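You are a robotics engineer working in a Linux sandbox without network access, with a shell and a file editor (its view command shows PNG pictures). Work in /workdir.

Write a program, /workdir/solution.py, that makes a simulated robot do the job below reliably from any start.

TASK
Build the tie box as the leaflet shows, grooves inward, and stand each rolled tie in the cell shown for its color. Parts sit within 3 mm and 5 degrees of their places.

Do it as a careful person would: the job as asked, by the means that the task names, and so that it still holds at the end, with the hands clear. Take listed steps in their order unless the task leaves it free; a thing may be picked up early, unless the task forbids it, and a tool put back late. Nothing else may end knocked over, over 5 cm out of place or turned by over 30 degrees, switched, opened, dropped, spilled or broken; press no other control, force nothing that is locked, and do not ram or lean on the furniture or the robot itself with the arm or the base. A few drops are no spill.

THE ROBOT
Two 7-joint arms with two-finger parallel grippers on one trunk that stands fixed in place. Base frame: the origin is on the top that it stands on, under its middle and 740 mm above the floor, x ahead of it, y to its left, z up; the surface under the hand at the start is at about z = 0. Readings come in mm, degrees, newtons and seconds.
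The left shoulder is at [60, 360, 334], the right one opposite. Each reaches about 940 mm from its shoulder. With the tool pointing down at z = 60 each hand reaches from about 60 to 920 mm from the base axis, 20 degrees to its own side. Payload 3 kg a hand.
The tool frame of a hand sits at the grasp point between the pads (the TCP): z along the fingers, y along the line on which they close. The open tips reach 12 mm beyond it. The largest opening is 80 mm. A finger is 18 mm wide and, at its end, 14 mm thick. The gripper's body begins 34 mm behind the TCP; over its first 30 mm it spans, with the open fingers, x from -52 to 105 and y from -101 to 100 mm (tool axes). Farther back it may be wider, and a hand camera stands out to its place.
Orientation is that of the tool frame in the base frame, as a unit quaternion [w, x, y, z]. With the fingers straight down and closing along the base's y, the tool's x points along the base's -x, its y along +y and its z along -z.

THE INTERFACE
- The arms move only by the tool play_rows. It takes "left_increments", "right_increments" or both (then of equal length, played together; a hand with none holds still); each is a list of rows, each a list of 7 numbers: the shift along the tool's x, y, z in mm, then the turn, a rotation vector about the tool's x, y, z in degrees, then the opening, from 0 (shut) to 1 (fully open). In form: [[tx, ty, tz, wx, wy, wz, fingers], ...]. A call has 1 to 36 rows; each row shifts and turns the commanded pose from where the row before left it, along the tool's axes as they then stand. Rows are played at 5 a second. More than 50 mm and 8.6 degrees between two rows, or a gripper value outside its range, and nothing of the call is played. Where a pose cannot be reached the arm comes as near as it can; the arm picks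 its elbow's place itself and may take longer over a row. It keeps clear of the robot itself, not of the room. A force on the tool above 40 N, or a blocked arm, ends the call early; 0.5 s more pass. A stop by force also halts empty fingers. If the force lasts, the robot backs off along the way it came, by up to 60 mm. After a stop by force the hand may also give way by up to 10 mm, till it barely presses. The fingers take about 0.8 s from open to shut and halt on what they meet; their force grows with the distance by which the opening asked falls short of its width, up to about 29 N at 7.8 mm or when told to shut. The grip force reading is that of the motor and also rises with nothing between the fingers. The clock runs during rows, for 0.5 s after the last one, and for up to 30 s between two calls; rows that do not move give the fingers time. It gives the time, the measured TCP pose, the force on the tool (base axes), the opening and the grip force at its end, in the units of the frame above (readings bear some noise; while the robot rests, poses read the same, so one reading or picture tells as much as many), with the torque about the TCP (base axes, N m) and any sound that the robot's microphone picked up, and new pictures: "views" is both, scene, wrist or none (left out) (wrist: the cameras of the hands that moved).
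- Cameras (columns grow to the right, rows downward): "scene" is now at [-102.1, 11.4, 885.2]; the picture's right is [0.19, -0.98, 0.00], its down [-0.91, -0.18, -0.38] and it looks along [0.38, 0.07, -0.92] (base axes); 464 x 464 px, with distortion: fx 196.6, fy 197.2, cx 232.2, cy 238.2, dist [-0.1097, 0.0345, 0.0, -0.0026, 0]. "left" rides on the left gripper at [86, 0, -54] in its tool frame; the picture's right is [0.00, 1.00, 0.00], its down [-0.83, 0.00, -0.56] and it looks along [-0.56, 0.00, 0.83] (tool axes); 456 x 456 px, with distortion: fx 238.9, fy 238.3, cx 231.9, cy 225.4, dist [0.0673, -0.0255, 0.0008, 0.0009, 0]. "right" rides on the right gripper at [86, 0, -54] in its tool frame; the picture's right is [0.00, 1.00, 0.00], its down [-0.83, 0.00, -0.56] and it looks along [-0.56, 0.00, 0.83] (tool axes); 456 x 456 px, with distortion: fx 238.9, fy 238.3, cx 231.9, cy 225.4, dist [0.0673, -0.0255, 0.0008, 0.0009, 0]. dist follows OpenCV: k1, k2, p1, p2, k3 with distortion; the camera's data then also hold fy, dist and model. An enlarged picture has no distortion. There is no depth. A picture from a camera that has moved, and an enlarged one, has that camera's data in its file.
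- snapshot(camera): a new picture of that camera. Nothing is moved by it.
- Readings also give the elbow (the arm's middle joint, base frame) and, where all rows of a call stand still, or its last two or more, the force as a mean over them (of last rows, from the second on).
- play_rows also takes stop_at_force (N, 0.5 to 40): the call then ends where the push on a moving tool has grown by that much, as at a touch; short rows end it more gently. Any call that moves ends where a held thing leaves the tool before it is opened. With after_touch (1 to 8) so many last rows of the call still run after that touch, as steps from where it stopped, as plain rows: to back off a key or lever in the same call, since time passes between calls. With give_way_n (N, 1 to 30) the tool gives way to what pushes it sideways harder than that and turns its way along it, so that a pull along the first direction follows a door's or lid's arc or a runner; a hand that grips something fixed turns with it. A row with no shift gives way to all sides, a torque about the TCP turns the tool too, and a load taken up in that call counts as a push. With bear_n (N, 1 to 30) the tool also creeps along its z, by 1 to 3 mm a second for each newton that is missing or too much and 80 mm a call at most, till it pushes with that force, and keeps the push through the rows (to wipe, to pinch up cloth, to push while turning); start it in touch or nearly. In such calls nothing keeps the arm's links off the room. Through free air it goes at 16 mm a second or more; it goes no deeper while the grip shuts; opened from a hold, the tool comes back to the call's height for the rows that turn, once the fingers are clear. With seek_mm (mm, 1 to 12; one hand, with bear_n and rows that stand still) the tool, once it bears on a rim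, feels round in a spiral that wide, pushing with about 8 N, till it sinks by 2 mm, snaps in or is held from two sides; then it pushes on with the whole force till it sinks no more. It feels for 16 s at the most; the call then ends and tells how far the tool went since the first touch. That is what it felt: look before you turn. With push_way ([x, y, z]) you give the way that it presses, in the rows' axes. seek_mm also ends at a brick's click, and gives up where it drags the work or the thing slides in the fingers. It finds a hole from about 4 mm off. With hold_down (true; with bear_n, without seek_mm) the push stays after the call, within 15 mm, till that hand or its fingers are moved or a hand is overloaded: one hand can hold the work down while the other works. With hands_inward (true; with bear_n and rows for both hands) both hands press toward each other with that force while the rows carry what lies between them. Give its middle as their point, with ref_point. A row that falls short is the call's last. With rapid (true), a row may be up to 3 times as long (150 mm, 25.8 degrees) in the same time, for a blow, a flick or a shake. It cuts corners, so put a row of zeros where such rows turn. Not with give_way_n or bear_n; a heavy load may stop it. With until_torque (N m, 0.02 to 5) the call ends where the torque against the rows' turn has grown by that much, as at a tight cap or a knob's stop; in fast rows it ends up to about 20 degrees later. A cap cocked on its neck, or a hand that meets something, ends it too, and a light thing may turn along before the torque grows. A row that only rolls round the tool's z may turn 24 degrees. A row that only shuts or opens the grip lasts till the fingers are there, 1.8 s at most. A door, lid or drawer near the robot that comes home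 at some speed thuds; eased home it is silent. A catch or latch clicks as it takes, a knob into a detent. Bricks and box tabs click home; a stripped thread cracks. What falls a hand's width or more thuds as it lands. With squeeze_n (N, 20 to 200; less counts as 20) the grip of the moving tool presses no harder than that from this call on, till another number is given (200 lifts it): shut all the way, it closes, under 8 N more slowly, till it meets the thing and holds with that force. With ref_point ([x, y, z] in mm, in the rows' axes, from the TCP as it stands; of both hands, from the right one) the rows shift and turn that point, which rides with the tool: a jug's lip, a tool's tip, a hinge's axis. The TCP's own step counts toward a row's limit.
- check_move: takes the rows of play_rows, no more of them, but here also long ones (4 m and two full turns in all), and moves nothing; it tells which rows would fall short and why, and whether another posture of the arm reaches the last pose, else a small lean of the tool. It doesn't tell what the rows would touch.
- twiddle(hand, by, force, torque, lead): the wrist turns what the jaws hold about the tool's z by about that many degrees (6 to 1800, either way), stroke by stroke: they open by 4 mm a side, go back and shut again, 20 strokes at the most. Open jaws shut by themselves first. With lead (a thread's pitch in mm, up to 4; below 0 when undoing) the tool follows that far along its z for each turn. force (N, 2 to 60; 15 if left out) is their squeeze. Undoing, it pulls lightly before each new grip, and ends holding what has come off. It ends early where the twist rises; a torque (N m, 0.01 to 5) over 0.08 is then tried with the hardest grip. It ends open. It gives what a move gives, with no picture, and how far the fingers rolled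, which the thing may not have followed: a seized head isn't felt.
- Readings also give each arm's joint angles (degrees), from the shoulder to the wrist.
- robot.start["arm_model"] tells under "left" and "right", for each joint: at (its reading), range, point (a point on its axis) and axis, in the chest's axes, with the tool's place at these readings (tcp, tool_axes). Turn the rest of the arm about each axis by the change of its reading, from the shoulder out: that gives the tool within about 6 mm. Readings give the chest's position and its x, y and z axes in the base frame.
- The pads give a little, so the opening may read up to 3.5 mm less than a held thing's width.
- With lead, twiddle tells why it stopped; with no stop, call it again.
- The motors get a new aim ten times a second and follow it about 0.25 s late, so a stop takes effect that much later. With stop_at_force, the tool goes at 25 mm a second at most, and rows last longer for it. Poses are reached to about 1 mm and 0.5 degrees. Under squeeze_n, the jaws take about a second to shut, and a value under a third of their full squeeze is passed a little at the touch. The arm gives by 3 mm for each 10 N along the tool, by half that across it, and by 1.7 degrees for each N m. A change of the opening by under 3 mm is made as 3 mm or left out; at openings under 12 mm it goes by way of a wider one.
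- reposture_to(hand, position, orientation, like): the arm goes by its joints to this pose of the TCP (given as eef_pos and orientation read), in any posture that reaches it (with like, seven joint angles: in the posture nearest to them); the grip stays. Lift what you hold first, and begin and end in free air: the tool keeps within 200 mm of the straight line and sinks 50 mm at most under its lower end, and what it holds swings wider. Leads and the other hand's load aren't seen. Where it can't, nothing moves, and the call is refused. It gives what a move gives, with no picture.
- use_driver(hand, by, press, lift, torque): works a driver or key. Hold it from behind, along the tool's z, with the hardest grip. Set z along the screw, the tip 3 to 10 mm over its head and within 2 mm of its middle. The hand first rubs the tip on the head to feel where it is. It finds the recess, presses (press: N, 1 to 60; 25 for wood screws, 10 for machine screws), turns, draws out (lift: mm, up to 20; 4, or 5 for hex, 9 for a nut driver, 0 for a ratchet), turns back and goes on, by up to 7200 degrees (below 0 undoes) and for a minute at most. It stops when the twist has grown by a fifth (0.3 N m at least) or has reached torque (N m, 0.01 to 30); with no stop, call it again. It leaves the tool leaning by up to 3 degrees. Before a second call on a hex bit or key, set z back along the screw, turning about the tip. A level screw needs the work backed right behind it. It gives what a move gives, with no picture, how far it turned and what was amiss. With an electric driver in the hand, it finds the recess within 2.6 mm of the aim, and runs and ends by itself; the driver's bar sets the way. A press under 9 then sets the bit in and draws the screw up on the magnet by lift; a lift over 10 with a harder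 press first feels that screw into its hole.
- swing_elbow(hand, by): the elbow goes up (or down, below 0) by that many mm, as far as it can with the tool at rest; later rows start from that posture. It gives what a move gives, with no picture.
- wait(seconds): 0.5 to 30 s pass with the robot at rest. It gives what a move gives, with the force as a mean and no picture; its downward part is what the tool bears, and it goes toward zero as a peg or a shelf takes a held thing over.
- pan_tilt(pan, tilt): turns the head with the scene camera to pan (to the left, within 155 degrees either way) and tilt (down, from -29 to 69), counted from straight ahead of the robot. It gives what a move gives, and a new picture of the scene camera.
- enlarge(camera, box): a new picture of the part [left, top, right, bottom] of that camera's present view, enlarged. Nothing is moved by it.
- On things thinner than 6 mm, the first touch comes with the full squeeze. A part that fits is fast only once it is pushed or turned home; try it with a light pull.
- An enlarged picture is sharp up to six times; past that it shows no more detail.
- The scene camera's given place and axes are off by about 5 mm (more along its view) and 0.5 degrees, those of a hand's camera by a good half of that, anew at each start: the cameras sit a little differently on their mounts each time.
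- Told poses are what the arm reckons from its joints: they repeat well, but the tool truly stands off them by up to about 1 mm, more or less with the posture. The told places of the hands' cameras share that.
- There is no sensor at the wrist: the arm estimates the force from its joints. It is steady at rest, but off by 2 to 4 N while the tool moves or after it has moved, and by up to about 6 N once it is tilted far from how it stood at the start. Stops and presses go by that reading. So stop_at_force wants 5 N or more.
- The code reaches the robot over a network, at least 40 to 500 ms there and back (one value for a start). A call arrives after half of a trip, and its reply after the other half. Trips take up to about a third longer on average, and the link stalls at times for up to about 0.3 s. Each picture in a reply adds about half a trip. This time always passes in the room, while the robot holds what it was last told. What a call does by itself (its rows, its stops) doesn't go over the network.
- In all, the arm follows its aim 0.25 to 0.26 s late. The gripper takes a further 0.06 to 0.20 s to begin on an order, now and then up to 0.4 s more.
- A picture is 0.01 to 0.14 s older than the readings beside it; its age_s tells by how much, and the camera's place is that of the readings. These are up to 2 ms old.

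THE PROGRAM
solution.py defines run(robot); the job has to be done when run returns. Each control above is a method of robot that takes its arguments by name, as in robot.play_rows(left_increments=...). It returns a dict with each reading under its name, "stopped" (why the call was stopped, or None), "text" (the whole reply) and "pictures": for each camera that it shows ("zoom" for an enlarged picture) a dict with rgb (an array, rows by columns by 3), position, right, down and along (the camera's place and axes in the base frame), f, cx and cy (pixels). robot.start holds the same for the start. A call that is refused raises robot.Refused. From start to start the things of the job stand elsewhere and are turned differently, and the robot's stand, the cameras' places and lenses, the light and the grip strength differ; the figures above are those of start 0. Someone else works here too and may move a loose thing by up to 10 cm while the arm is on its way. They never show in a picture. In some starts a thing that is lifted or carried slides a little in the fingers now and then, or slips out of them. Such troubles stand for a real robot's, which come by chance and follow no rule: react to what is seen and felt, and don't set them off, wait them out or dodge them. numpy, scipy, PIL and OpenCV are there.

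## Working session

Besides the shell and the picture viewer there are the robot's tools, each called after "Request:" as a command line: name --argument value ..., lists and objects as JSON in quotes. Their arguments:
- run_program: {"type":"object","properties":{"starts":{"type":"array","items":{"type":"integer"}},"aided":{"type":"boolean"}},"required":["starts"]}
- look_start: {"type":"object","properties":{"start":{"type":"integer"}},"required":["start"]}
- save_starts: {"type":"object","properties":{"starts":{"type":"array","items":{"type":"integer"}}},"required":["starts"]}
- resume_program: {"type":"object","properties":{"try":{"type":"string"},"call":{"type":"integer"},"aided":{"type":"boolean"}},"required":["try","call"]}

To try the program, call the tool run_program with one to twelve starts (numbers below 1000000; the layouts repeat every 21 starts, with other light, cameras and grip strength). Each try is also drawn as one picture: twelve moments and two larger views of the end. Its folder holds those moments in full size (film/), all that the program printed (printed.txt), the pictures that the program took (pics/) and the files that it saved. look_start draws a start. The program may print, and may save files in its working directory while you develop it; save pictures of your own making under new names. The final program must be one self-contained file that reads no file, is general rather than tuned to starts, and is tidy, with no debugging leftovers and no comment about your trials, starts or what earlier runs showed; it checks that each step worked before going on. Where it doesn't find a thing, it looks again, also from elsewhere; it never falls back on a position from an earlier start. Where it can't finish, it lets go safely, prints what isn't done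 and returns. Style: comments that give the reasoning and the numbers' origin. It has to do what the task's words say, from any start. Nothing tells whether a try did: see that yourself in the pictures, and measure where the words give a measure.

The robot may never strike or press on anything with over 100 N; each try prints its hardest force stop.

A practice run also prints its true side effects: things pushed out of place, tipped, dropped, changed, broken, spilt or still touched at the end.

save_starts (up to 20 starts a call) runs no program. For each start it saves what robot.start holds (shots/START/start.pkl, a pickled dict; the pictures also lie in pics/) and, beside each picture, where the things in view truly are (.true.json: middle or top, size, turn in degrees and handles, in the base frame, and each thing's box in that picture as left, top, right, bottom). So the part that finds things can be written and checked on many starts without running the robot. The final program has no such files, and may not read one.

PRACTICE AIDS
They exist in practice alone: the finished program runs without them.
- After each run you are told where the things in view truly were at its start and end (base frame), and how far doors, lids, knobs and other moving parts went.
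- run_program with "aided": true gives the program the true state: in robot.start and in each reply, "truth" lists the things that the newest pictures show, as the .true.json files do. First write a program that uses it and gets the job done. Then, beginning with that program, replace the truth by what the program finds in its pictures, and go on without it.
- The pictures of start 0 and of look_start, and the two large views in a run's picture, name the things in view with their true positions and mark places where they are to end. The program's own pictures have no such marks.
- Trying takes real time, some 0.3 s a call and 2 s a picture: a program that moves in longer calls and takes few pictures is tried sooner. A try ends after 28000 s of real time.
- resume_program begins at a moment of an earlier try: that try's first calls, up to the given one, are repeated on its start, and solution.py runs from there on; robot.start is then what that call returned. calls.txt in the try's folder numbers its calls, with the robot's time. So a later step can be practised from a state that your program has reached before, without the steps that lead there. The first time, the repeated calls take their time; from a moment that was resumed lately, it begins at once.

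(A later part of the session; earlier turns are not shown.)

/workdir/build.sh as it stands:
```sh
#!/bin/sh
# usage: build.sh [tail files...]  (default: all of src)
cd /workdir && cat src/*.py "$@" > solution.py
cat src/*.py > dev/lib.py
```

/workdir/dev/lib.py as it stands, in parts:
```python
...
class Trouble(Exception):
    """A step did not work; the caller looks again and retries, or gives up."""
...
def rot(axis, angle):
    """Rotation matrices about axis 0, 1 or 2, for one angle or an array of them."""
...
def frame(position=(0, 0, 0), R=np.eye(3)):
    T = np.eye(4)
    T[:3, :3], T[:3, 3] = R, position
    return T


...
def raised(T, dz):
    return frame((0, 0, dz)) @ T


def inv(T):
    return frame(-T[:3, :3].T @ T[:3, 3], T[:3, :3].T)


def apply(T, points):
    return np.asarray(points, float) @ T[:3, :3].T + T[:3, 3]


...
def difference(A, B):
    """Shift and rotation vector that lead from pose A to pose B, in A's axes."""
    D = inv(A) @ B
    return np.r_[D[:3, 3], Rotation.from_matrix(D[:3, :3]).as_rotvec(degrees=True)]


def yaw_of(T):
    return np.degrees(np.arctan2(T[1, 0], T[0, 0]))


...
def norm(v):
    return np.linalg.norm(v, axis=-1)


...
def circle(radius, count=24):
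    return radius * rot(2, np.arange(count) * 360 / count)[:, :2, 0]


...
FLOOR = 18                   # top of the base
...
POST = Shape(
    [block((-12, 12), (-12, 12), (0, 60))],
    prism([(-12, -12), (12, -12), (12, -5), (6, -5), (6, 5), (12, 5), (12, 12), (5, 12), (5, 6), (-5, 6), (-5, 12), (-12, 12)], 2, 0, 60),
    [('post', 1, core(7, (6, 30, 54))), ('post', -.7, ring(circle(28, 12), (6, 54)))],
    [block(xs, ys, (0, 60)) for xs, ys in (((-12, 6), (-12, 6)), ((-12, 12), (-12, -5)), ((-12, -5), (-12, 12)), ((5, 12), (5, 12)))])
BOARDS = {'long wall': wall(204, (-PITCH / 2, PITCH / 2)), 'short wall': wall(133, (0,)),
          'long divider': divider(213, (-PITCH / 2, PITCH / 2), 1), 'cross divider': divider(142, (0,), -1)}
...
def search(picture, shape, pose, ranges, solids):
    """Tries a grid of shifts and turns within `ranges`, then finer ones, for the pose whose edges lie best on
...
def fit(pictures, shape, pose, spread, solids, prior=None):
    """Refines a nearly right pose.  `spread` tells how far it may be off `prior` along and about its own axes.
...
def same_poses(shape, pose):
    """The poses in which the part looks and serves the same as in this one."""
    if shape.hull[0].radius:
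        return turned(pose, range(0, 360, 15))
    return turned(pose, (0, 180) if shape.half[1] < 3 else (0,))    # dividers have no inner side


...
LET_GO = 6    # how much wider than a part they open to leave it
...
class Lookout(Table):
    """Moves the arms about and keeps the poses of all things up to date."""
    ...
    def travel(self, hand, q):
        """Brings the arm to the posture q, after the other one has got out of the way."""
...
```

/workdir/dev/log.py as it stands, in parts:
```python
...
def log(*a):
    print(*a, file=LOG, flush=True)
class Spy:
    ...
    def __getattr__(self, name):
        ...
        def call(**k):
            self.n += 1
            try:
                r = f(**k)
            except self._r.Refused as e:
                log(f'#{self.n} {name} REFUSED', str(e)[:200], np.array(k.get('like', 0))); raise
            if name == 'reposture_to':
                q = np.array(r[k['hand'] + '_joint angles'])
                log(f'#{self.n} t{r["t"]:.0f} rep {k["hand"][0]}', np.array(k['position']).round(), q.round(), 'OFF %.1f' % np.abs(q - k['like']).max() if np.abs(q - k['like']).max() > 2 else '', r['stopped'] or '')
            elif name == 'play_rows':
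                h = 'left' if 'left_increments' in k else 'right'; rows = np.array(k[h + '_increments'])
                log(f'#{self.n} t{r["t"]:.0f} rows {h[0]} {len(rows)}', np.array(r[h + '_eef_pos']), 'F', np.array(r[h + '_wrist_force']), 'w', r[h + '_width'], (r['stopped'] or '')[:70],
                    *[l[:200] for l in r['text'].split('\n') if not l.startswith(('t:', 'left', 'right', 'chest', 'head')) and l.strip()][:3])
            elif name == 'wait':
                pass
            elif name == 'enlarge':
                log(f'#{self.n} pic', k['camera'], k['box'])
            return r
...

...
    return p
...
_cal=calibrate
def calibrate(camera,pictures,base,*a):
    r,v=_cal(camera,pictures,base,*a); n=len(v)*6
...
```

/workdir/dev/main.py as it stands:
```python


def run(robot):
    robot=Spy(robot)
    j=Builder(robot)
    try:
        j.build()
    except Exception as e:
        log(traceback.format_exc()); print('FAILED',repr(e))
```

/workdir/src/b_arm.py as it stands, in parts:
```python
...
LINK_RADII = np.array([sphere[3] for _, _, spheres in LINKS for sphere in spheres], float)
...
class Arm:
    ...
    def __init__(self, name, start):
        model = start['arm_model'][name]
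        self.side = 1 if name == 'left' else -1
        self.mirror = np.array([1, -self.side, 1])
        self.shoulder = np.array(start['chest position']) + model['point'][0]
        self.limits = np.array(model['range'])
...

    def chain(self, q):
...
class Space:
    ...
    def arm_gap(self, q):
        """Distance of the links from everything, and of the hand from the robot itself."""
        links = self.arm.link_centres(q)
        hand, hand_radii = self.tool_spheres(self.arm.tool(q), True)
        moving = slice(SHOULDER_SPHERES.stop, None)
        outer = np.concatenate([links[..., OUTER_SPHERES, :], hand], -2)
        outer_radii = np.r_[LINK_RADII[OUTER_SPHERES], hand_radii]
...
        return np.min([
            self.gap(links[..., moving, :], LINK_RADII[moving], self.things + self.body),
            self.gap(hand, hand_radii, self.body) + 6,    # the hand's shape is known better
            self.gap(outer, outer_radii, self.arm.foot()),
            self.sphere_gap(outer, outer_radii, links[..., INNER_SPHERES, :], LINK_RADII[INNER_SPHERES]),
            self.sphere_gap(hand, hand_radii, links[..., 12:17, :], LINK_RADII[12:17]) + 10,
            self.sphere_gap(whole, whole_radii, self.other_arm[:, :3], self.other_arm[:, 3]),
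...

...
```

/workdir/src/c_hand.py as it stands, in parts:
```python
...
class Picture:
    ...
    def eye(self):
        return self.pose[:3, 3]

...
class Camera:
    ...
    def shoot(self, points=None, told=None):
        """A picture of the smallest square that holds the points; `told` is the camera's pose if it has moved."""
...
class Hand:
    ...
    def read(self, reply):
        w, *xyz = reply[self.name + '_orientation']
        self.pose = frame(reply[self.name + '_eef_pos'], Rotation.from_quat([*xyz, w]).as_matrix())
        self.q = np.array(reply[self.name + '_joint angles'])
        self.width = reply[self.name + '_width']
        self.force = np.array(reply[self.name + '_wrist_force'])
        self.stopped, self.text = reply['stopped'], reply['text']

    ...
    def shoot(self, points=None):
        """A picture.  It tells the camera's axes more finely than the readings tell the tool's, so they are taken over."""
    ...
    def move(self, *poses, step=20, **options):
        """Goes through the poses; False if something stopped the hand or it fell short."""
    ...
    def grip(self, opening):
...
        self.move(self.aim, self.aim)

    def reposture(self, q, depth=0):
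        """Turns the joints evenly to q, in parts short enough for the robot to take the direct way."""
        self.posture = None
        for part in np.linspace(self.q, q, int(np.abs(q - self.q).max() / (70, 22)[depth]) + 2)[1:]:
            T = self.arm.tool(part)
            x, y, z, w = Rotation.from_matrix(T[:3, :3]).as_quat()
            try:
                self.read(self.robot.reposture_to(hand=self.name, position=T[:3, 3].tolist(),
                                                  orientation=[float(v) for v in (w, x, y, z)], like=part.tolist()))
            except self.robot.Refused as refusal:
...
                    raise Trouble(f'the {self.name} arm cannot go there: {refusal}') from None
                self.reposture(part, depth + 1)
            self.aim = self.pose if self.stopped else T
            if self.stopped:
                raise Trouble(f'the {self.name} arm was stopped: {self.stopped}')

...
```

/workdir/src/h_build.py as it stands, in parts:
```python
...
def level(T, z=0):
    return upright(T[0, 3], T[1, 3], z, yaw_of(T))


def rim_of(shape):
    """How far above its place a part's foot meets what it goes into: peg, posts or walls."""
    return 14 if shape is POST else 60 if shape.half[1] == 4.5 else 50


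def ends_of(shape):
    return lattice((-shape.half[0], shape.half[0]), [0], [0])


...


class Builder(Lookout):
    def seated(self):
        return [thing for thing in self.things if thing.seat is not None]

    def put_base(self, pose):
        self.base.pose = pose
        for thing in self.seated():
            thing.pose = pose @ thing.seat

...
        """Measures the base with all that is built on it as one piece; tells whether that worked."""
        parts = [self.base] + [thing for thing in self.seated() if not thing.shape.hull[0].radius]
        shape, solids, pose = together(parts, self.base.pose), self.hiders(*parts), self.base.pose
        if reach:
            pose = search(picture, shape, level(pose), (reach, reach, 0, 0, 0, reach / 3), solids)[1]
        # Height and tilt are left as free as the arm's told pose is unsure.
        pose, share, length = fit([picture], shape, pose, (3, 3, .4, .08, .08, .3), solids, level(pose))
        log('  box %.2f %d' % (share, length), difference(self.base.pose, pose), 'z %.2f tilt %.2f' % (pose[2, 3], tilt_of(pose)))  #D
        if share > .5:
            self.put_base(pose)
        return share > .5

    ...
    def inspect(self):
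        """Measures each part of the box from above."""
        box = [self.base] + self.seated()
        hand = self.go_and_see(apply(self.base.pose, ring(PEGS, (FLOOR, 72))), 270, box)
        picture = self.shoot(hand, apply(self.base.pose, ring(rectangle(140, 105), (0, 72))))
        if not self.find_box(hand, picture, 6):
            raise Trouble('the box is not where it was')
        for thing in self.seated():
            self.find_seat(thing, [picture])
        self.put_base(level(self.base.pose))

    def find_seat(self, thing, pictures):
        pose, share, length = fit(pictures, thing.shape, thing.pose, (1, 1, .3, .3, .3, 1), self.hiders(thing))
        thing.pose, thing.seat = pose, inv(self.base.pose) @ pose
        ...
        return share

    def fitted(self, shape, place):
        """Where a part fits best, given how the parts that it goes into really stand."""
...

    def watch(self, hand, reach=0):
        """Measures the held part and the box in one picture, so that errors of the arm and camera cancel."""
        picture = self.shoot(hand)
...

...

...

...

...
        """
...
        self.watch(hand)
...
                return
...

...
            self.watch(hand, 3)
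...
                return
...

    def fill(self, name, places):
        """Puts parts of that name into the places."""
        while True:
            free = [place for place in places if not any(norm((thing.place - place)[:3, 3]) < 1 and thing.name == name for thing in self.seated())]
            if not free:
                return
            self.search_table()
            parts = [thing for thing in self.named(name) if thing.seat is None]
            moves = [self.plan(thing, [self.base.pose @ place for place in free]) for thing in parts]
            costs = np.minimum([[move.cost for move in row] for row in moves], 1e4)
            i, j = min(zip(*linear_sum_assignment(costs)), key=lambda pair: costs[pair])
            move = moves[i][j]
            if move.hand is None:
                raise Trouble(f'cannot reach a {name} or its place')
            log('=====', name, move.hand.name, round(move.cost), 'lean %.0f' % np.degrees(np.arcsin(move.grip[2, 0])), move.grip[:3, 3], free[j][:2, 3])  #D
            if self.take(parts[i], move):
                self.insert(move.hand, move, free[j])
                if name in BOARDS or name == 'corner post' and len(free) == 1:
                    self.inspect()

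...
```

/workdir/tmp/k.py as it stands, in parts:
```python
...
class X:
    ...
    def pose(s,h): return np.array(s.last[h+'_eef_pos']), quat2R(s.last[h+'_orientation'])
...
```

```bash
cd /workdir && cut -c1-150 runs/013_start2/log.txt
```

```text
q [ 36.1  -6.7  -7.1 158.1   3.2  48.4   6.8]
arrive err [-0.53  0.3  -0.09  0.17  0.09 -0.09] pos [-0.53  0.3  -0.09  0.17  0.09 -0.09] [ 36.1  -6.7  -7.1 158.1   3.2  48.4   6.8]
wait err [-0.53  0.3  -0.09  0.17  0.09 -0.09] pos [-0.53  0.3  -0.09  0.17  0.09 -0.09] [ 36.1  -6.7  -7.1 158.1   3.2  48.4   6.8]
still err [-0.54  0.3  -0.06  0.17  0.09 -0.09] pos [-0.54  0.3  -0.06  0.17  0.09 -0.09] [ 36.1  -6.7  -7.1 158.1   3.2  48.4   6.8]
still5 err [-0.54  0.3  -0.07  0.17  0.09 -0.09] pos [-0.54  0.3  -0.07  0.17  0.09 -0.09] [ 36.1  -6.7  -7.1 158.1   3.2  48.4   6.8]
ax1 0.2 err [-0.54  0.1  -0.05  0.17  0.09 -0.09] pos [-0.54  0.3  -0.05  0.17  0.09 -0.09] [ 36.1  -6.7  -7.1 158.1   3.2  48.4   6.8]
ax1 0.4 err [-0.54 -0.1  -0.05  0.17  0.09 -0.09] pos [-0.54  0.3  -0.05  0.17  0.09 -0.09] [ 36.1  -6.7  -7.1 158.1   3.2  48.4   6.8]
ax1 0.6 err [-0.55 -0.3  -0.05  0.17  0.09 -0.09] pos [-0.55  0.3  -0.05  0.17  0.09 -0.09] [ 36.1  -6.7  -7.1 158.1   3.2  48.4   6.8]
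ax1 0.8 err [ 0.01  0.36  0.26  0.17  0.09 -0.11] pos [ 0.01  1.16  0.26  0.17  0.09 -0.11] [ 36.   -6.8  -7.2 158.2   3.2  48.3   6.7]
ax1 0.6 err [-0.02  0.47  0.25  0.17  0.09 -0.11] pos [-0.02  1.07  0.25  0.17  0.09 -0.11] [ 36.1  -6.7  -7.2 158.2   3.2  48.4   6.7]
ax1 0.4 err [-0.02  0.67  0.25  0.17  0.09 -0.1 ] pos [-0.02  1.07  0.25  0.17  0.09 -0.1 ] [ 36.1  -6.8  -7.2 158.2   3.2  48.4   6.7]
ax1 0.2 err [-0.43 -0.28  0.22  0.18  0.1  -0.1 ] pos [-0.43 -0.08  0.22  0.18  0.1  -0.1 ] [ 36.1  -6.6  -7.1 158.1   3.2  48.4   6.8]
ax1 0 err [-0.4   0.01  0.23  0.18  0.1  -0.1 ] pos [-0.4   0.01  0.23  0.18  0.1  -0.1 ] [ 36.1  -6.6  -7.1 158.1   3.2  48.4   6.8]
ax5 0.1 err [-0.44 -0.08  0.21  0.18  0.1  -0.2 ] pos [-0.44 -0.08  0.21  0.18  0.1  -0.1 ] [ 36.1  -6.6  -7.1 158.1   3.2  48.4   6.8]
ax5 0.2 err [ 0.01 -0.38  0.48 -0.    0.09  0.18] pos [ 0.01 -0.38  0.48 -0.    0.09  0.38] [ 36.2  -6.7  -7.  158.2   3.1  48.4   6.6]
ax5 0.3 err [-0.04 -0.24  0.47  0.01  0.1   0.06] pos [-0.04 -0.24  0.47  0.    0.1   0.36] [ 36.2  -6.7  -7.  158.1   3.1  48.3   6.5]
ax5 0.4 err [-0.04 -0.25  0.47  0.    0.1  -0.04] pos [-0.04 -0.25  0.47  0.    0.1   0.36] [ 36.2  -6.7  -7.  158.1   3.1  48.3   6.5]
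ax5 0.3 err [-0.04 -0.25  0.47  0.    0.1   0.06] pos [-0.04 -0.25  0.47  0.    0.1   0.36] [ 36.2  -6.7  -7.  158.1   3.1  48.3   6.5]
ax5 0.2 err [-0.04 -0.24  0.47  0.    0.1   0.16] pos [-0.04 -0.24  0.47  0.    0.1   0.36] [ 36.2  -6.7  -7.  158.1   3.1  48.3   6.5]
ax5 0.1 err [-0.04 -0.24  0.47  0.01  0.1   0.26] pos [-0.04 -0.24  0.47  0.    0.1   0.36] [ 36.2  -6.7  -7.  158.1   3.1  48.3   6.5]
ax5 0 err [ 0.11  0.03  0.42  0.17  0.11 -0.09] pos [ 0.11  0.03  0.42  0.17  0.11 -0.09] [ 36.1  -6.7  -7.  158.2   3.3  48.3   6.8]
ax4 0.1 err [ 0.11  0.02  0.43  0.16  0.01 -0.08] pos [ 0.11  0.02  0.42  0.16  0.11 -0.08] [ 36.1  -6.7  -7.  158.2   3.3  48.3   6.8]
ax4 0.2 err [ 0.11  0.02  0.43  0.16 -0.09 -0.08] pos [ 0.11  0.02  0.42  0.16  0.11 -0.08] [ 36.1  -6.7  -7.  158.2   3.3  48.3   6.8]
ax4 0.4 err [ 0.11  0.02  0.43  0.16 -0.29 -0.08] pos [ 0.11  0.02  0.42  0.16  0.11 -0.08] [ 36.1  -6.7  -7.  158.2   3.3  48.3   6.8]
ax4 0.2 err [ 0.11  0.03  0.43  0.16 -0.09 -0.08] pos [ 0.11  0.03  0.42  0.16  0.11 -0.08] [ 36.1  -6.7  -7.  158.2   3.3  48.3   6.8]
ax4 0 err [ 0.11  0.03  0.42  0.16  0.11 -0.08] pos [ 0.11  0.03  0.42  0.16  0.11 -0.08] [ 36.1  -6.7  -7.  158.2   3.3  48.3   6.8]
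ax2 1 err [-0.43 -0.24  0.6   0.16  0.1  -0.09] pos [-0.43 -0.24  1.6   0.16  0.1  -0.09] [ 36.1  -6.5  -7.  158.2   3.3  48.1   6.8]
ax2 2 err [-0.65 -0.2   0.6   0.17  0.11 -0.09] pos [-0.65 -0.2   2.6   0.17  0.11 -0.09] [ 36.1  -6.3  -7.  158.2   3.3  47.9   6.7]
ax2 3 err [ 0.16 -0.6  -0.35  0.16  0.08 -0.08] pos [ 0.16 -0.6   2.65  0.16  0.08 -0.08] [ 36.2  -6.4  -7.  158.3   3.4  47.9   6.8]
ax2 0 err [-0.09 -0.07  0.54  0.19  0.09 -0.08] pos [-0.09 -0.07  0.54  0.19  0.09 -0.08] [ 36.1  -6.7  -7.  158.2   3.3  48.3   6.8]
dither err [ 0.09 -0.04  0.39  0.11  0.09 -0.01] pos [ 0.09 -0.04  0.39  0.11  0.09 -0.01] [ 36.   -6.7  -6.9 158.2   3.2  48.3   6.8]
dither err [-0.09 -0.25  0.52  0.07  0.07 -0.03] pos [-0.09 -0.25  0.52  0.07  0.07 -0.03] [ 36.   -6.7  -6.8 158.2   3.2  48.3   6.9]
slow down err [-0.63  0.36  0.12  0.06  0.08 -0.06] pos [-0.63  0.36  0.12  0.06  0.08 -0.06] [ 35.8  -6.7  -6.8 158.1   3.1  48.4   6.8]
slow down err [-0.76  0.05  0.5   0.06  0.08 -0.06] pos [-0.76  0.05  0.5   0.06  0.08 -0.06] [ 35.7  -6.6  -6.6 158.1   3.2  48.3   6.8]
fast down err [-0.61  0.09  0.45  0.06  0.08 -0.05] pos [-0.61  0.09  0.45  0.06  0.08 -0.05] [ 35.6  -6.6  -6.5 158.1   3.2  48.4   6.8]
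fast down err [-0.18  0.22  1.06  0.05  0.11 -0.06] pos [-0.18  0.22  1.06  0.05  0.11 -0.06] [ 35.5  -6.5  -6.4 158.1   3.2  48.2   6.7]
wait5 err [-0.17  0.23  0.95  0.06  0.09 -0.07] pos [-0.17  0.23  0.95  0.06  0.09 -0.07] [ 35.5  -6.5  -6.4 158.1   3.2  48.2   6.7]
q [ 45.2  11.1  -6.6 138.    2.5  30.9  96.8]
arrive err [-0.    0.03  0.55  0.14  0.17 -0.16] pos [-0.    0.03  0.55  0.14  0.17 -0.16] [ 45.2  11.1  -6.6 138.    2.5  30.9  96.8]
wait err [-0.    0.04  0.55  0.14  0.17 -0.16] pos [-0.    0.04  0.55  0.14  0.17 -0.16] [ 45.2  11.1  -6.6 138.    2.5  30.9  96.8]
still err [-0.01  0.02  0.55  0.14  0.17 -0.15] pos [-0.01  0.02  0.55  0.14  0.17 -0.15] [ 45.2  11.1  -6.6 138.    2.5  30.9  96.8]
still5 err [-0.    0.03  0.55  0.14  0.17 -0.16] pos [-0.    0.03  0.55  0.14  0.17 -0.16] [ 45.2  11.1  -6.6 138.    2.5  30.9  96.8]
ax1 0.2 err [-0.   -0.16  0.55  0.14  0.17 -0.16] pos [-0.    0.04  0.55  0.14  0.17 -0.16] [ 45.2  11.1  -6.6 138.    2.5  30.9  96.8]
ax1 0.4 err [-0.   -0.37  0.55  0.14  0.17 -0.16] pos [-0.    0.03  0.55  0.14  0.17 -0.16] [ 45.2  11.1  -6.6 138.    2.5  30.9  96.8]
ax1 0.6 err [-0.01  0.65  0.67  0.12  0.18 -0.18] pos [-0.01  1.25  0.67  0.12  0.18 -0.18] [ 45.3  11.   -6.6 138.2   2.5  30.7  96.8]
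ax1 0.8 err [-0.01  0.46  0.77  0.12  0.18 -0.18] pos [-0.01  1.26  0.77  0.12  0.18 -0.18] [ 45.3  11.   -6.6 138.2   2.5  30.8  96.8]
ax1 0.6 err [-0.01  0.66  0.77  0.12  0.18 -0.18] pos [-0.01  1.26  0.77  0.12  0.18 -0.18] [ 45.3  11.   -6.6 138.2   2.5  30.8  96.8]
ax1 0.4 err [-0.01  0.85  0.77  0.12  0.18 -0.18] pos [-0.01  1.25  0.77  0.12  0.18 -0.18] [ 45.3  11.   -6.6 138.2   2.5  30.8  96.8]
ax1 0.2 err [-0.02  0.27  0.66  0.11  0.18 -0.18] pos [-0.02  0.47  0.66  0.11  0.18 -0.18] [ 45.2  11.1  -6.5 138.    2.5  30.8  96.8]
ax1 0 err [-0.02  0.46  0.56  0.11  0.18 -0.18] pos [-0.02  0.46  0.56  0.11  0.18 -0.18] [ 45.2  11.1  -6.5 138.    2.5  30.8  96.8]
ax5 0.1 err [-0.02  0.46  0.56  0.11  0.18 -0.28] pos [-0.02  0.46  0.56  0.11  0.18 -0.18] [ 45.2  11.1  -6.5 138.    2.5  30.8  96.8]
ax5 0.2 err [-0.12  0.52  0.74  0.12  0.16  0.14] pos [-0.12  0.52  0.74  0.12  0.16  0.34] [ 45.2  11.1  -6.5 138.    2.5  30.8  96.3]
ax5 0.3 err [0.02 0.55 0.73 0.12 0.16 0.04] pos [0.02 0.55 0.73 0.12 0.16 0.34] [ 45.2  11.1  -6.5 138.    2.5  30.8  96.3]
ax5 0.4 err [ 0.02  0.55  0.73  0.12  0.16 -0.06] pos [0.02 0.55 0.73 0.12 0.16 0.34] [ 45.2  11.1  -6.5 138.    2.5  30.8  96.3]
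ax5 0.3 err [0.02 0.56 0.74 0.12 0.16 0.04] pos [0.02 0.56 0.74 0.12 0.16 0.34] [ 45.2  11.1  -6.5 138.    2.5  30.8  96.3]
ax5 0.2 err [0.02 0.55 0.73 0.12 0.16 0.14] pos [0.02 0.55 0.73 0.12 0.16 0.34] [ 45.2  11.1  -6.5 138.    2.5  30.8  96.3]
ax5 0.1 err [0.02 0.56 0.74 0.12 0.16 0.24] pos [0.02 0.56 0.74 0.12 0.16 0.34] [ 45.2  11.1  -6.5 138.    2.5  30.8  96.3]
ax5 0 err [ 0.08  0.62  0.86  0.13  0.18 -0.18] pos [ 0.08  0.62  0.86  0.13  0.18 -0.18] [ 45.2  11.1  -6.5 138.    2.5  30.8  96.8]
ax4 0.1 err [ 0.07  0.62  0.86  0.13  0.07 -0.19] pos [ 0.08  0.62  0.86  0.13  0.17 -0.19] [ 45.2  11.1  -6.5 138.    2.5  30.8  96.8]
ax4 0.2 err [ 0.07  0.62  0.86  0.13 -0.03 -0.19] pos [ 0.08  0.62  0.86  0.13  0.17 -0.19] [ 45.2  11.1  -6.5 138.    2.5  30.8  96.8]
ax4 0.4 err [ 0.03  0.19  0.97 -0.27  0.12 -0.2 ] pos [ 0.04  0.19  0.97 -0.27  0.52 -0.2 ] [ 45.   11.2  -6.4 137.8   3.2  31.3  96.2]
ax4 0.2 err [ 0.12  0.3   0.95 -0.25  0.31 -0.17] pos [ 0.13  0.3   0.95 -0.25  0.51 -0.17] [ 45.   11.2  -6.3 137.8   3.2  31.3  96.2]
ax4 0 err [ 0.11  0.44  0.75  0.12  0.17 -0.15] pos [ 0.11  0.44  0.75  0.12  0.17 -0.15] [ 45.2  11.1  -6.5 138.1   2.5  30.8  96.8]
ax2 1 err [ 0.11  0.45 -0.24  0.11  0.18 -0.15] pos [ 0.11  0.45  0.76  0.11  0.18 -0.15] [ 45.2  11.1  -6.5 138.    2.5  30.8  96.8]
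ax2 2 err [-0.02  0.45  0.47  0.11  0.18 -0.18] pos [-0.02  0.45  2.47  0.11  0.18 -0.18] [ 45.2  11.3  -6.5 138.    2.6  30.6  96.8]
ax2 3 err [ 0.16  0.34  0.37  0.13  0.18 -0.18] pos [ 0.16  0.34  3.37  0.13  0.18 -0.18] [ 45.2  11.5  -6.5 138.    2.6  30.4  96.7]
ax2 0 err [ 0.16  0.55  0.45  0.1   0.17 -0.15] pos [ 0.16  0.55  0.45  0.1   0.17 -0.15] [ 45.2  11.1  -6.5 138.    2.5  30.9  96.8]
dither err [ 0.23  0.13  0.51  0.03  0.07 -0.05] pos [ 0.23  0.13  0.51  0.03  0.07 -0.05] [ 45.2  11.1  -6.5 137.9   2.3  31.1  96.9]
dither err [0.12 0.91 0.53 0.17 0.22 0.13] pos [0.12 0.91 0.53 0.17 0.22 0.13] [ 45.1  11.   -6.3 138.2   2.5  30.7  96.5]
slow down err [-0.79  0.32  0.56  0.15  0.25  0.12] pos [-0.79  0.32  0.56  0.15  0.25  0.12] [ 44.9  11.1  -6.3 138.1   2.5  30.7  96.4]
slow down err [-0.2   0.33  1.07  0.16  0.25  0.13] pos [-0.2   0.33  1.07  0.16  0.25  0.13] [ 44.9  11.1  -6.2 138.1   2.5  30.7  96.5]
fast down err [-0.13  0.49  1.32  0.18  0.22  0.12] pos [-0.13  0.49  1.32  0.18  0.22  0.12] [ 44.8  11.   -6.1 138.1   2.5  30.8  96.5]
fast down err [-0.21  0.54  1.33  0.18  0.23  0.12] pos [-0.21  0.54  1.33  0.18  0.23  0.12] [ 44.7  11.1  -6.  138.1   2.5  30.7  96.5]
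wait5 err [-0.16  0.62  1.22  0.18  0.22  0.13] pos [-0.16  0.62  1.22  0.18  0.22  0.13] [ 44.7  11.1  -6.  138.1   2.5  30.7  96.5]
```

```bash
cd /workdir
python - <<'E'
p='/workdir/src/b_arm.py'; s=open(p).read()
s=s.replace("""        self.limits = np.array(model['range'])
""","""        self.limits = np.array(model['range'])
        self.refused = np.full((1, 7), 1e3)    # postures that the robot would not take
""")
s=s.replace("""        whole, whole_radii = np.concatenate([links, hand], -2), np.r_[LINK_RADII, hand_radii]
""","""        # The robot itself keeps its two arms about 50 mm apart.
        whole, whole_radii = np.concatenate([links, hand], -2), np.r_[LINK_RADII + 42, hand_radii + 20]
""")
s=s.replace("""self.other_arm[:, :3], self.other_arm[:, 3])], axis=0)""","""self.other_arm[:, :3], self.other_arm[:, 3]),
            20 * (np.abs(q[..., None, :6] - self.arm.refused[:, :6]).max(-1).min(-1) - 8)], axis=0)""")
open(p,'w').write(s)

p='/workdir/src/c_hand.py'; s=open(p).read()
s=s.replace("""                if depth == 2:
""","""                if depth == 1:
                    self.arm.refused = np.vstack([self.arm.refused, part])
""").replace("(70, 25, 8)[depth]","(70, 22)[depth]")
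s=s.replace("self.opening = float(np.clip(opening, 0, 80))","self.opening = float(np.clip(opening, 13, 80)) if opening else 0    # narrower ones go by way of a wide one")
open(p,'w').write(s)

p='/workdir/src/h_build.py'; s=open(p).read()
a=s.index("    def watch(self"); b=s.index("    def fill(self")
s=s[:a]+'''    def watch(self, hand, reach=0):
        """Measures the held part and the box in one picture, so that errors of the arm and camera cancel."""
        picture = self.shoot(hand)
        for find, what in (self.find_load, hand.held.name), (self.find_box, 'box'):
            if not (find(hand, picture, reach) or find(hand, picture, 8)):
                raise Trouble(f'lost sight of the {what}')

    def offset(self, hand, seat, point):
        """How far a point of the held part is from where it would be at `seat`, in the part's axes."""
        return apply(inv(self.base.pose @ seat) @ hand.pose @ hand.in_hand, point) - point

    def carry(self, hand, seat, **options):
        """Moves the held part to that pose in the base's frame."""
        return hand.move(self.base.pose @ seat @ inv(hand.in_hand), **options)

    def steer(self, hand, seat, point, tolerances):
        """Brings a point of the held part to where it is at `seat`.

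        The joints stick and then jump by about 1 mm, so this goes by trial; a part of the error is taken out each time.
        """
        self.carry(hand, seat)
        self.watch(hand)
        for _ in range(10):
            off = self.offset(hand, seat, point)
            log('  steer', off)  #D
            if (np.abs(off) < tolerances).all():
                return
            hand.move(frame(-.6 * (self.base.pose @ seat)[:3, :3] @ off) @ hand.aim)

    def enter(self, hand, seat, point, tolerances, nudges):
        """Pecks till that point of the held part has gone past the rim on which it would lie at `seat`."""
        for nudge in nudges:
            self.steer(hand, raised(seat @ frame((*nudge, 0)), 2), point, tolerances)
            before = self.offset(hand, seat, point)
            hand.move(raised(hand.aim, -3.2 - before[2]), stop_at_force=8)
            self.watch(hand, 3)
            after = self.offset(hand, seat, point)
            log('PECK', hand.held.name, np.array(point), nudge, before, after, 'IN' if after[2] < -1.5 else 'BLOCKED')  #D
            if after[2] < -1.5:
                return
            hand.move(raised(hand.aim, 4))
        raise Trouble(f'the {hand.held.name} does not go in')

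    def lower(self, hand, seat):
        """Pushes the held part home.  Where it catches, it is lifted a little and set aside by a fraction of its play."""
        ends = ends_of(hand.held.shape)
        nudges, nudge = iter(AROUND), np.eye(4)
        while True:
            height = self.offset(hand, seat, ends)[:, 2].mean()
            goal = height - 12 if height > 14 else -1.5
            self.carry(hand, raised(seat @ nudge, goal), stop_at_force=8)
            self.watch(hand, 3)
            heights = self.offset(hand, seat, ends)[:, 2]
            log('LOWER %.1f' % goal, self.offset(hand, seat, ends).ravel(), hand.force, bool(hand.stopped))  #D
            if heights.max() < 1.8:
                return
            if heights.max() > goal + 2:
                nudge = next(nudges, None)
                if nudge is None:
                    raise Trouble(f'the {hand.held.name} does not go home')
                nudge = frame((*nudge, 0))
                self.carry(hand, raised(seat @ nudge, heights.max() + 2))

    def insert(self, hand, move, place):
        thing, shape = hand.held, hand.held.shape
        self.travel(hand, move.place[0])
        self.watch(hand, 4)
        place = min(same_poses(shape, place), key=lambda pose: norm(difference(move.target, self.base.pose @ pose)[3:]))
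        seat = self.fitted(shape, place)
        rim = raised(seat, rim_of(shape))
        if thing.name in BOARDS:
            # One end at a time: the far one, hidden by the fingers, goes in first with the other 7 mm higher.
            # It is then pushed into its groove, whose post or wall yields, and that leaves the near end room.
            way = -np.sign(hand.in_hand[0, 0])
            far, near = way * shape.half[0] * np.array([[1, 0, 0], [-1, 0, 0]])
            slope = frame(far) @ frame(R=rot(1, way * np.degrees(3.5 / shape.half[0]))) @ frame(-far)
            back = frame(-way * shape.half[1] / 2.8 * np.eye(3)[0])
            self.enter(hand, rim @ back @ slope, far, (.7, .25, .9), [(0, side) for side in SIDEWAYS])
            slope = frame(near) @ frame(R=rot(1, way * np.degrees(2.5 / shape.half[0]))) @ frame(-near)
            self.enter(hand, rim @ frame((1.1 * way, 0, 0)) @ slope, near, (.5, .25, .9), [(0, side) for side in SIDEWAYS])
        elif shape is POST:
            self.enter(hand, rim, np.zeros(3), (.6, .6, .9), [(0, 0)] + [2 * np.array(nudge) for nudge in AROUND])
        else:
            self.steer(hand, raised(rim, 3), np.zeros(3), (1, 1, 2))
        self.lower(hand, seat)
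        thing.pose, thing.place, thing.seat = self.base.pose @ seat, place, seat
        self.things.append(thing)
        hand.held = None
        hand.grip(2 * shape.half[1] + LET_GO)
        hand.move(frame((move.place[1] - move.target @ move.grip)[:3, 3]) @ hand.aim)
        picture = self.shoot(hand)
        self.find_box(hand, picture, 2)
        self.find_seat(thing, [picture])
        self.put_base(level(self.base.pose))

'''+s[b:]
s=s.replace("def find_box(self, pictures, reach=0):","def find_box(self, hand, picture, reach=0):").replace("search(pictures[0], shape, level(pose)","search(picture, shape, level(pose)").replace("fit(pictures, shape, pose, (3, 3, .4, .08, .08, .5)","fit([picture], shape, pose, (3, 3, .4, .08, .08, .3)").replace("self.find_box([picture], 6)","self.find_box(hand, picture, 6)")
s=s.replace("""class Builder(""","""# Offsets to try where a part meets a rim: it has 0.5 mm of play to each side.
SIDEWAYS = 0, 0, .5, -.5, 0, .9, -.9, .3, -.3, 1.3, -1.3, .6, -.6, 1.8, -1.8
AROUND = [(0, 0), *circle(.6, 4), *circle(1, 8), *circle(.5, 8)[1::2]]


class Builder(""")
open(p,'w').write(s)

p='/workdir/dev/log.py'; s=open(p).read()
s+='''
_shoot=Lookout.shoot
STATES=open('states.pkl','wb')
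def _sh(self,hand=None,points=None):
    p=_shoot(self,hand,points)
    pickle.dump(dict(call=self.robot.n,hand=hand and hand.name,pose=p.pose,told=p.told,spheres=p.spheres,screens=[(s.pose,s.half,s.radius,m) for s,m in p.screens],
        things=[(t.name,t.pose,t.place,t.seat) for t in self.things],hands=[(h.pose,h.q,h.width,h.held and h.held.name,h.in_hand) for h in self.hands]),STATES); STATES.flush()
    return p
Lookout.shoot=_sh
_cal=calibrate
def calibrate(camera,pictures,base,*a):
    r,v=_cal(camera,pictures,base,*a); n=len(v)*6
    log('CAL',camera.name,v[0],'base',base.pose[:3,3],round(yaw_of(base.pose),2),'px',np.median(np.abs(r.fun[:-n])).round(3),len(r.fun),'own',np.abs(v[2:]).max(0))
'''
s=s.replace("r['stopped'] or '',\n","(r['stopped'] or '')[:70],\n")
open(p,'w').write(s)
E
./build.sh dev/log.py dev/main.py; python -c "import solution"; rm -f log.txt states.pkl
```

```text
(no output)
```

Request:
run_program --starts '[2,9,17]'

```text
start 2: the program ran to its end; ended at 300 s after 208 calls; force stops 0; side effects: none; picture: runs/014_start2/film.png
truly, at the start (base frame, mm): tie box base middle [281.0, 215.0, 16.0], turned -97.0 degrees; corner post middle [419.0, 96.0, 30.0], turned 21.0 degrees; corner post middle [44.0, 165.0, 30.0], turned 89.0 degrees; corner post middle [301.0, -216.0, 30.0], turned 149.0 degrees; corner post middle [405.0, -29.0, 30.0], turned -80.0 degrees; long wall middle [360.0, 601.0, 33.0], turned -34.0 degrees; long wall middle [340.0, 571.0, 33.0], turned -34.0 degrees; long divider middle [320.0, 541.0, 31.0], turned -34.0 degrees; short wall middle [299.0, 511.0, 33.0], turned -34.0 degrees; short wall middle [279.0, 481.0, 33.0], turned -34.0 degrees; cross divider middle [259.0, 452.0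, 31.0], turned -34.0 degrees; cross divider middle [239.0, 422.0, 31.0], turned -34.0 degrees; red silk tie middle [234.0, -325.0, 38.0], turned 16.0 degrees; blue silk tie middle [104.0, -47.0, 38.0], turned -120.0 degrees; yellow silk tie middle [268.0, -111.0, 38.0], turned -99.0 degrees; green silk tie middle [161.0, -160.0, 38.0], turned -88.0 degrees
truly, at the end (base frame, mm): tie box base middle [278.0, 215.0, 16.0], turned -98.0 degrees; corner post middle [366.0, 312.0, 48.0], turned 172.0 degrees; corner post middle [44.0, 165.0, 30.0], turned 89.0 degrees; corner post middle [335.0, 97.0, 48.0], turned 83.0 degrees; corner post middle [190.0, 117.0, 48.0], turned -8.0 degrees; long wall middle [360.0, 601.0, 33.0], turned -34.0 degrees; long wall middle [340.0, 571.0, 33.0], turned -34.0 degrees; long divider middle [320.0, 541.0, 31.0], turned -34.0 degrees; short wall middle [299.0, 511.0, 33.0], turned -34.0 degrees; short wall middle [279.0, 481.0, 33.0], turned -34.0 degrees; cross divider middle [259.0, 452.0, 31.0], turned -34.0 degrees; cross divider middle [239.0, 422.0, 31.0], turned -34.0 degrees; red silk tie middle [234.0, -325.0, 38.0], turned 16.0 degrees; blue silk tie middle [104.0, -47.0, 38.0], turned -120.0 degrees; yellow silk tie middle [268.0, -111.0, 38.0], turned -99.0 degrees; green silk tie middle [161.0, -160.0, 38.0], turned -88.0 degrees
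FAILED Trouble('the fingers met something beside the corner post')

start 9: the program ran to its end; ended at 663 s after 523 calls; force stops 0; side effects: tb long is still touched; picture: runs/014_start9/film.png
truly, at the start (base frame, mm): tie box base middle [302.0, 27.0, 16.0], turned 5.0 degrees; corner post middle [435.0, -203.0, 30.0], turned 166.0 degrees; corner post middle [348.0, -307.0, 30.0], turned 1.0 degrees; corner post middle [234.0, -122.0, 30.0], turned -108.0 degrees; long wall middle [301.0, 388.0, 33.0], turned -25.0 degrees; long wall middle [286.0, 355.0, 33.0], turned -25.0 degrees; long divider middle [271.0, 322.0, 31.0], turned -25.0 degrees; short wall middle [256.0, 290.0, 33.0], turned -25.0 degrees; short wall middle [241.0, 257.0, 33.0], turned -25.0 degrees; cross divider middle [226.0, 224.0, 31.0], turned -25.0 degrees; cross divider middle [211.0, 191.0, 31.0], turned -25.0 degrees; red silk tie middle [497.0, -274.0, 38.0], turned 8.0 degrees; blue silk tie middle [346.0, -156.0, 38.0], turned 148.0 degrees; yellow silk tie middle [280.0, -338.0, 38.0], turned 2.0 degrees; green silk tie middle [479.0, -379.0, 38.0], turned 98.0 degrees; purple silk tie middle [51.0, -164.0, 38.0], turned -15.0 degrees
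truly, at the end (base frame, mm): tie box base middle [280.0, 20.0, 16.0], turned 7.0 degrees; corner post middle [164.0, 80.0, 48.0], turned -90.0 degrees; corner post middle [397.0, -39.0, 48.0], turned 97.0 degrees; corner post middle [380.0, 107.0, 48.0], turned -173.0 degrees; corner post middle [181.0, -65.0, 48.0], turned 14.0 degrees; long wall middle [290.0, -51.0, 43.0], turned 7.0 degrees; long wall middle [273.0, 93.0, 43.0], turned -173.0 degrees; long divider middle [278.0, 21.0, 41.0], turned 7.0 degrees; short wall middle [388.0, 35.0, 43.0], turned 97.0 degrees; short wall middle [171.0, 7.0, 43.0], turned -83.0 degrees; cross divider middle [226.0, 223.0, 31.0], turned -25.0 degrees; cross divider middle [210.0, 190.0, 31.0], turned -25.0 degrees; red silk tie middle [497.0, -274.0, 38.0], turned 8.0 degrees; blue silk tie middle [346.0, -156.0, 38.0], turned 148.0 degrees; yellow silk tie middle [280.0, -338.0, 38.0], turned 2.0 degrees; green silk tie middle [479.0, -379.0, 38.0], turned 98.0 degrees
FAILED Trouble('the long divider does not go home')

start 17: the program ran to its end; ended at 297 s after 190 calls; force stops 0; side effects: none; picture: runs/014_start17/film.png
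truly, at the start (base frame, mm): tie box base middle [319.0, 154.0, 16.0], turned -90.0 degrees; corner post middle [187.0, -70.0, 30.0], turned 50.0 degrees; corner post middle [143.0, 26.0, 30.0], turned -178.0 degrees; corner post middle [257.0, -163.0, 30.0], turned -168.0 degrees; corner post middle [549.0, -185.0, 30.0], turned 34.0 degrees; long wall middle [362.0, 542.0, 33.0], turned -21.0 degrees; long wall middle [349.0, 508.0, 33.0], turned -21.0 degrees; long divider middle [336.0, 475.0, 31.0], turned -21.0 degrees; short wall middle [324.0, 441.0, 33.0], turned -21.0 degrees; short wall middle [311.0, 408.0, 33.0], turned -21.0 degrees; cross divider middle [298.0, 374.0, 31.0], turned -21.0 degrees; cross divider middle [285.0, 340.0, 31.0], turned -21.0 degrees; red silk tie middle [161.0, -252.0, 38.0], turned 94.0 degrees; blue silk tie middle [164.0, 92.0, 38.0], turned 31.0 degrees; yellow silk tie middle [412.0, -399.0, 38.0], turned 114.0 degrees; green silk tie middle [187.0, -378.0, 38.0], turned -2.0 degrees
truly, at the end (base frame, mm): tie box base middle [320.0, 154.0, 16.0], turned -90.0 degrees; corner post middle [248.0, 45.0, 48.0], turned 0.0 degrees; corner post middle [143.0, 26.0, 30.0], turned -178.0 degrees; long wall middle [362.0, 542.0, 33.0], turned -21.0 degrees; long wall middle [349.0, 508.0, 33.0], turned -21.0 degrees; long divider middle [336.0, 475.0, 31.0], turned -21.0 degrees; short wall middle [324.0, 441.0, 33.0], turned -21.0 degrees; short wall middle [311.0, 408.0, 33.0], turned -21.0 degrees; cross divider middle [298.0, 374.0, 31.0], turned -21.0 degrees; cross divider middle [285.0, 340.0, 31.0], turned -21.0 degrees; red silk tie middle [161.0, -252.0, 38.0], turned 94.0 degrees; blue silk tie middle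 [164.0, 92.0, 38.0], turned 31.0 degrees; yellow silk tie middle [412.0, -399.0, 38.0], turned 114.0 degrees; green silk tie middle [187.0, -378.0, 38.0], turned -2.0 degrees; purple silk tie middle [529.0, -104.0, 38.0], turned -47.0 degrees; white silk tie middle [315.0, -94.0, 38.0], turned -6.0 degrees
FAILED Trouble('cannot reach a corner post or its place')
```

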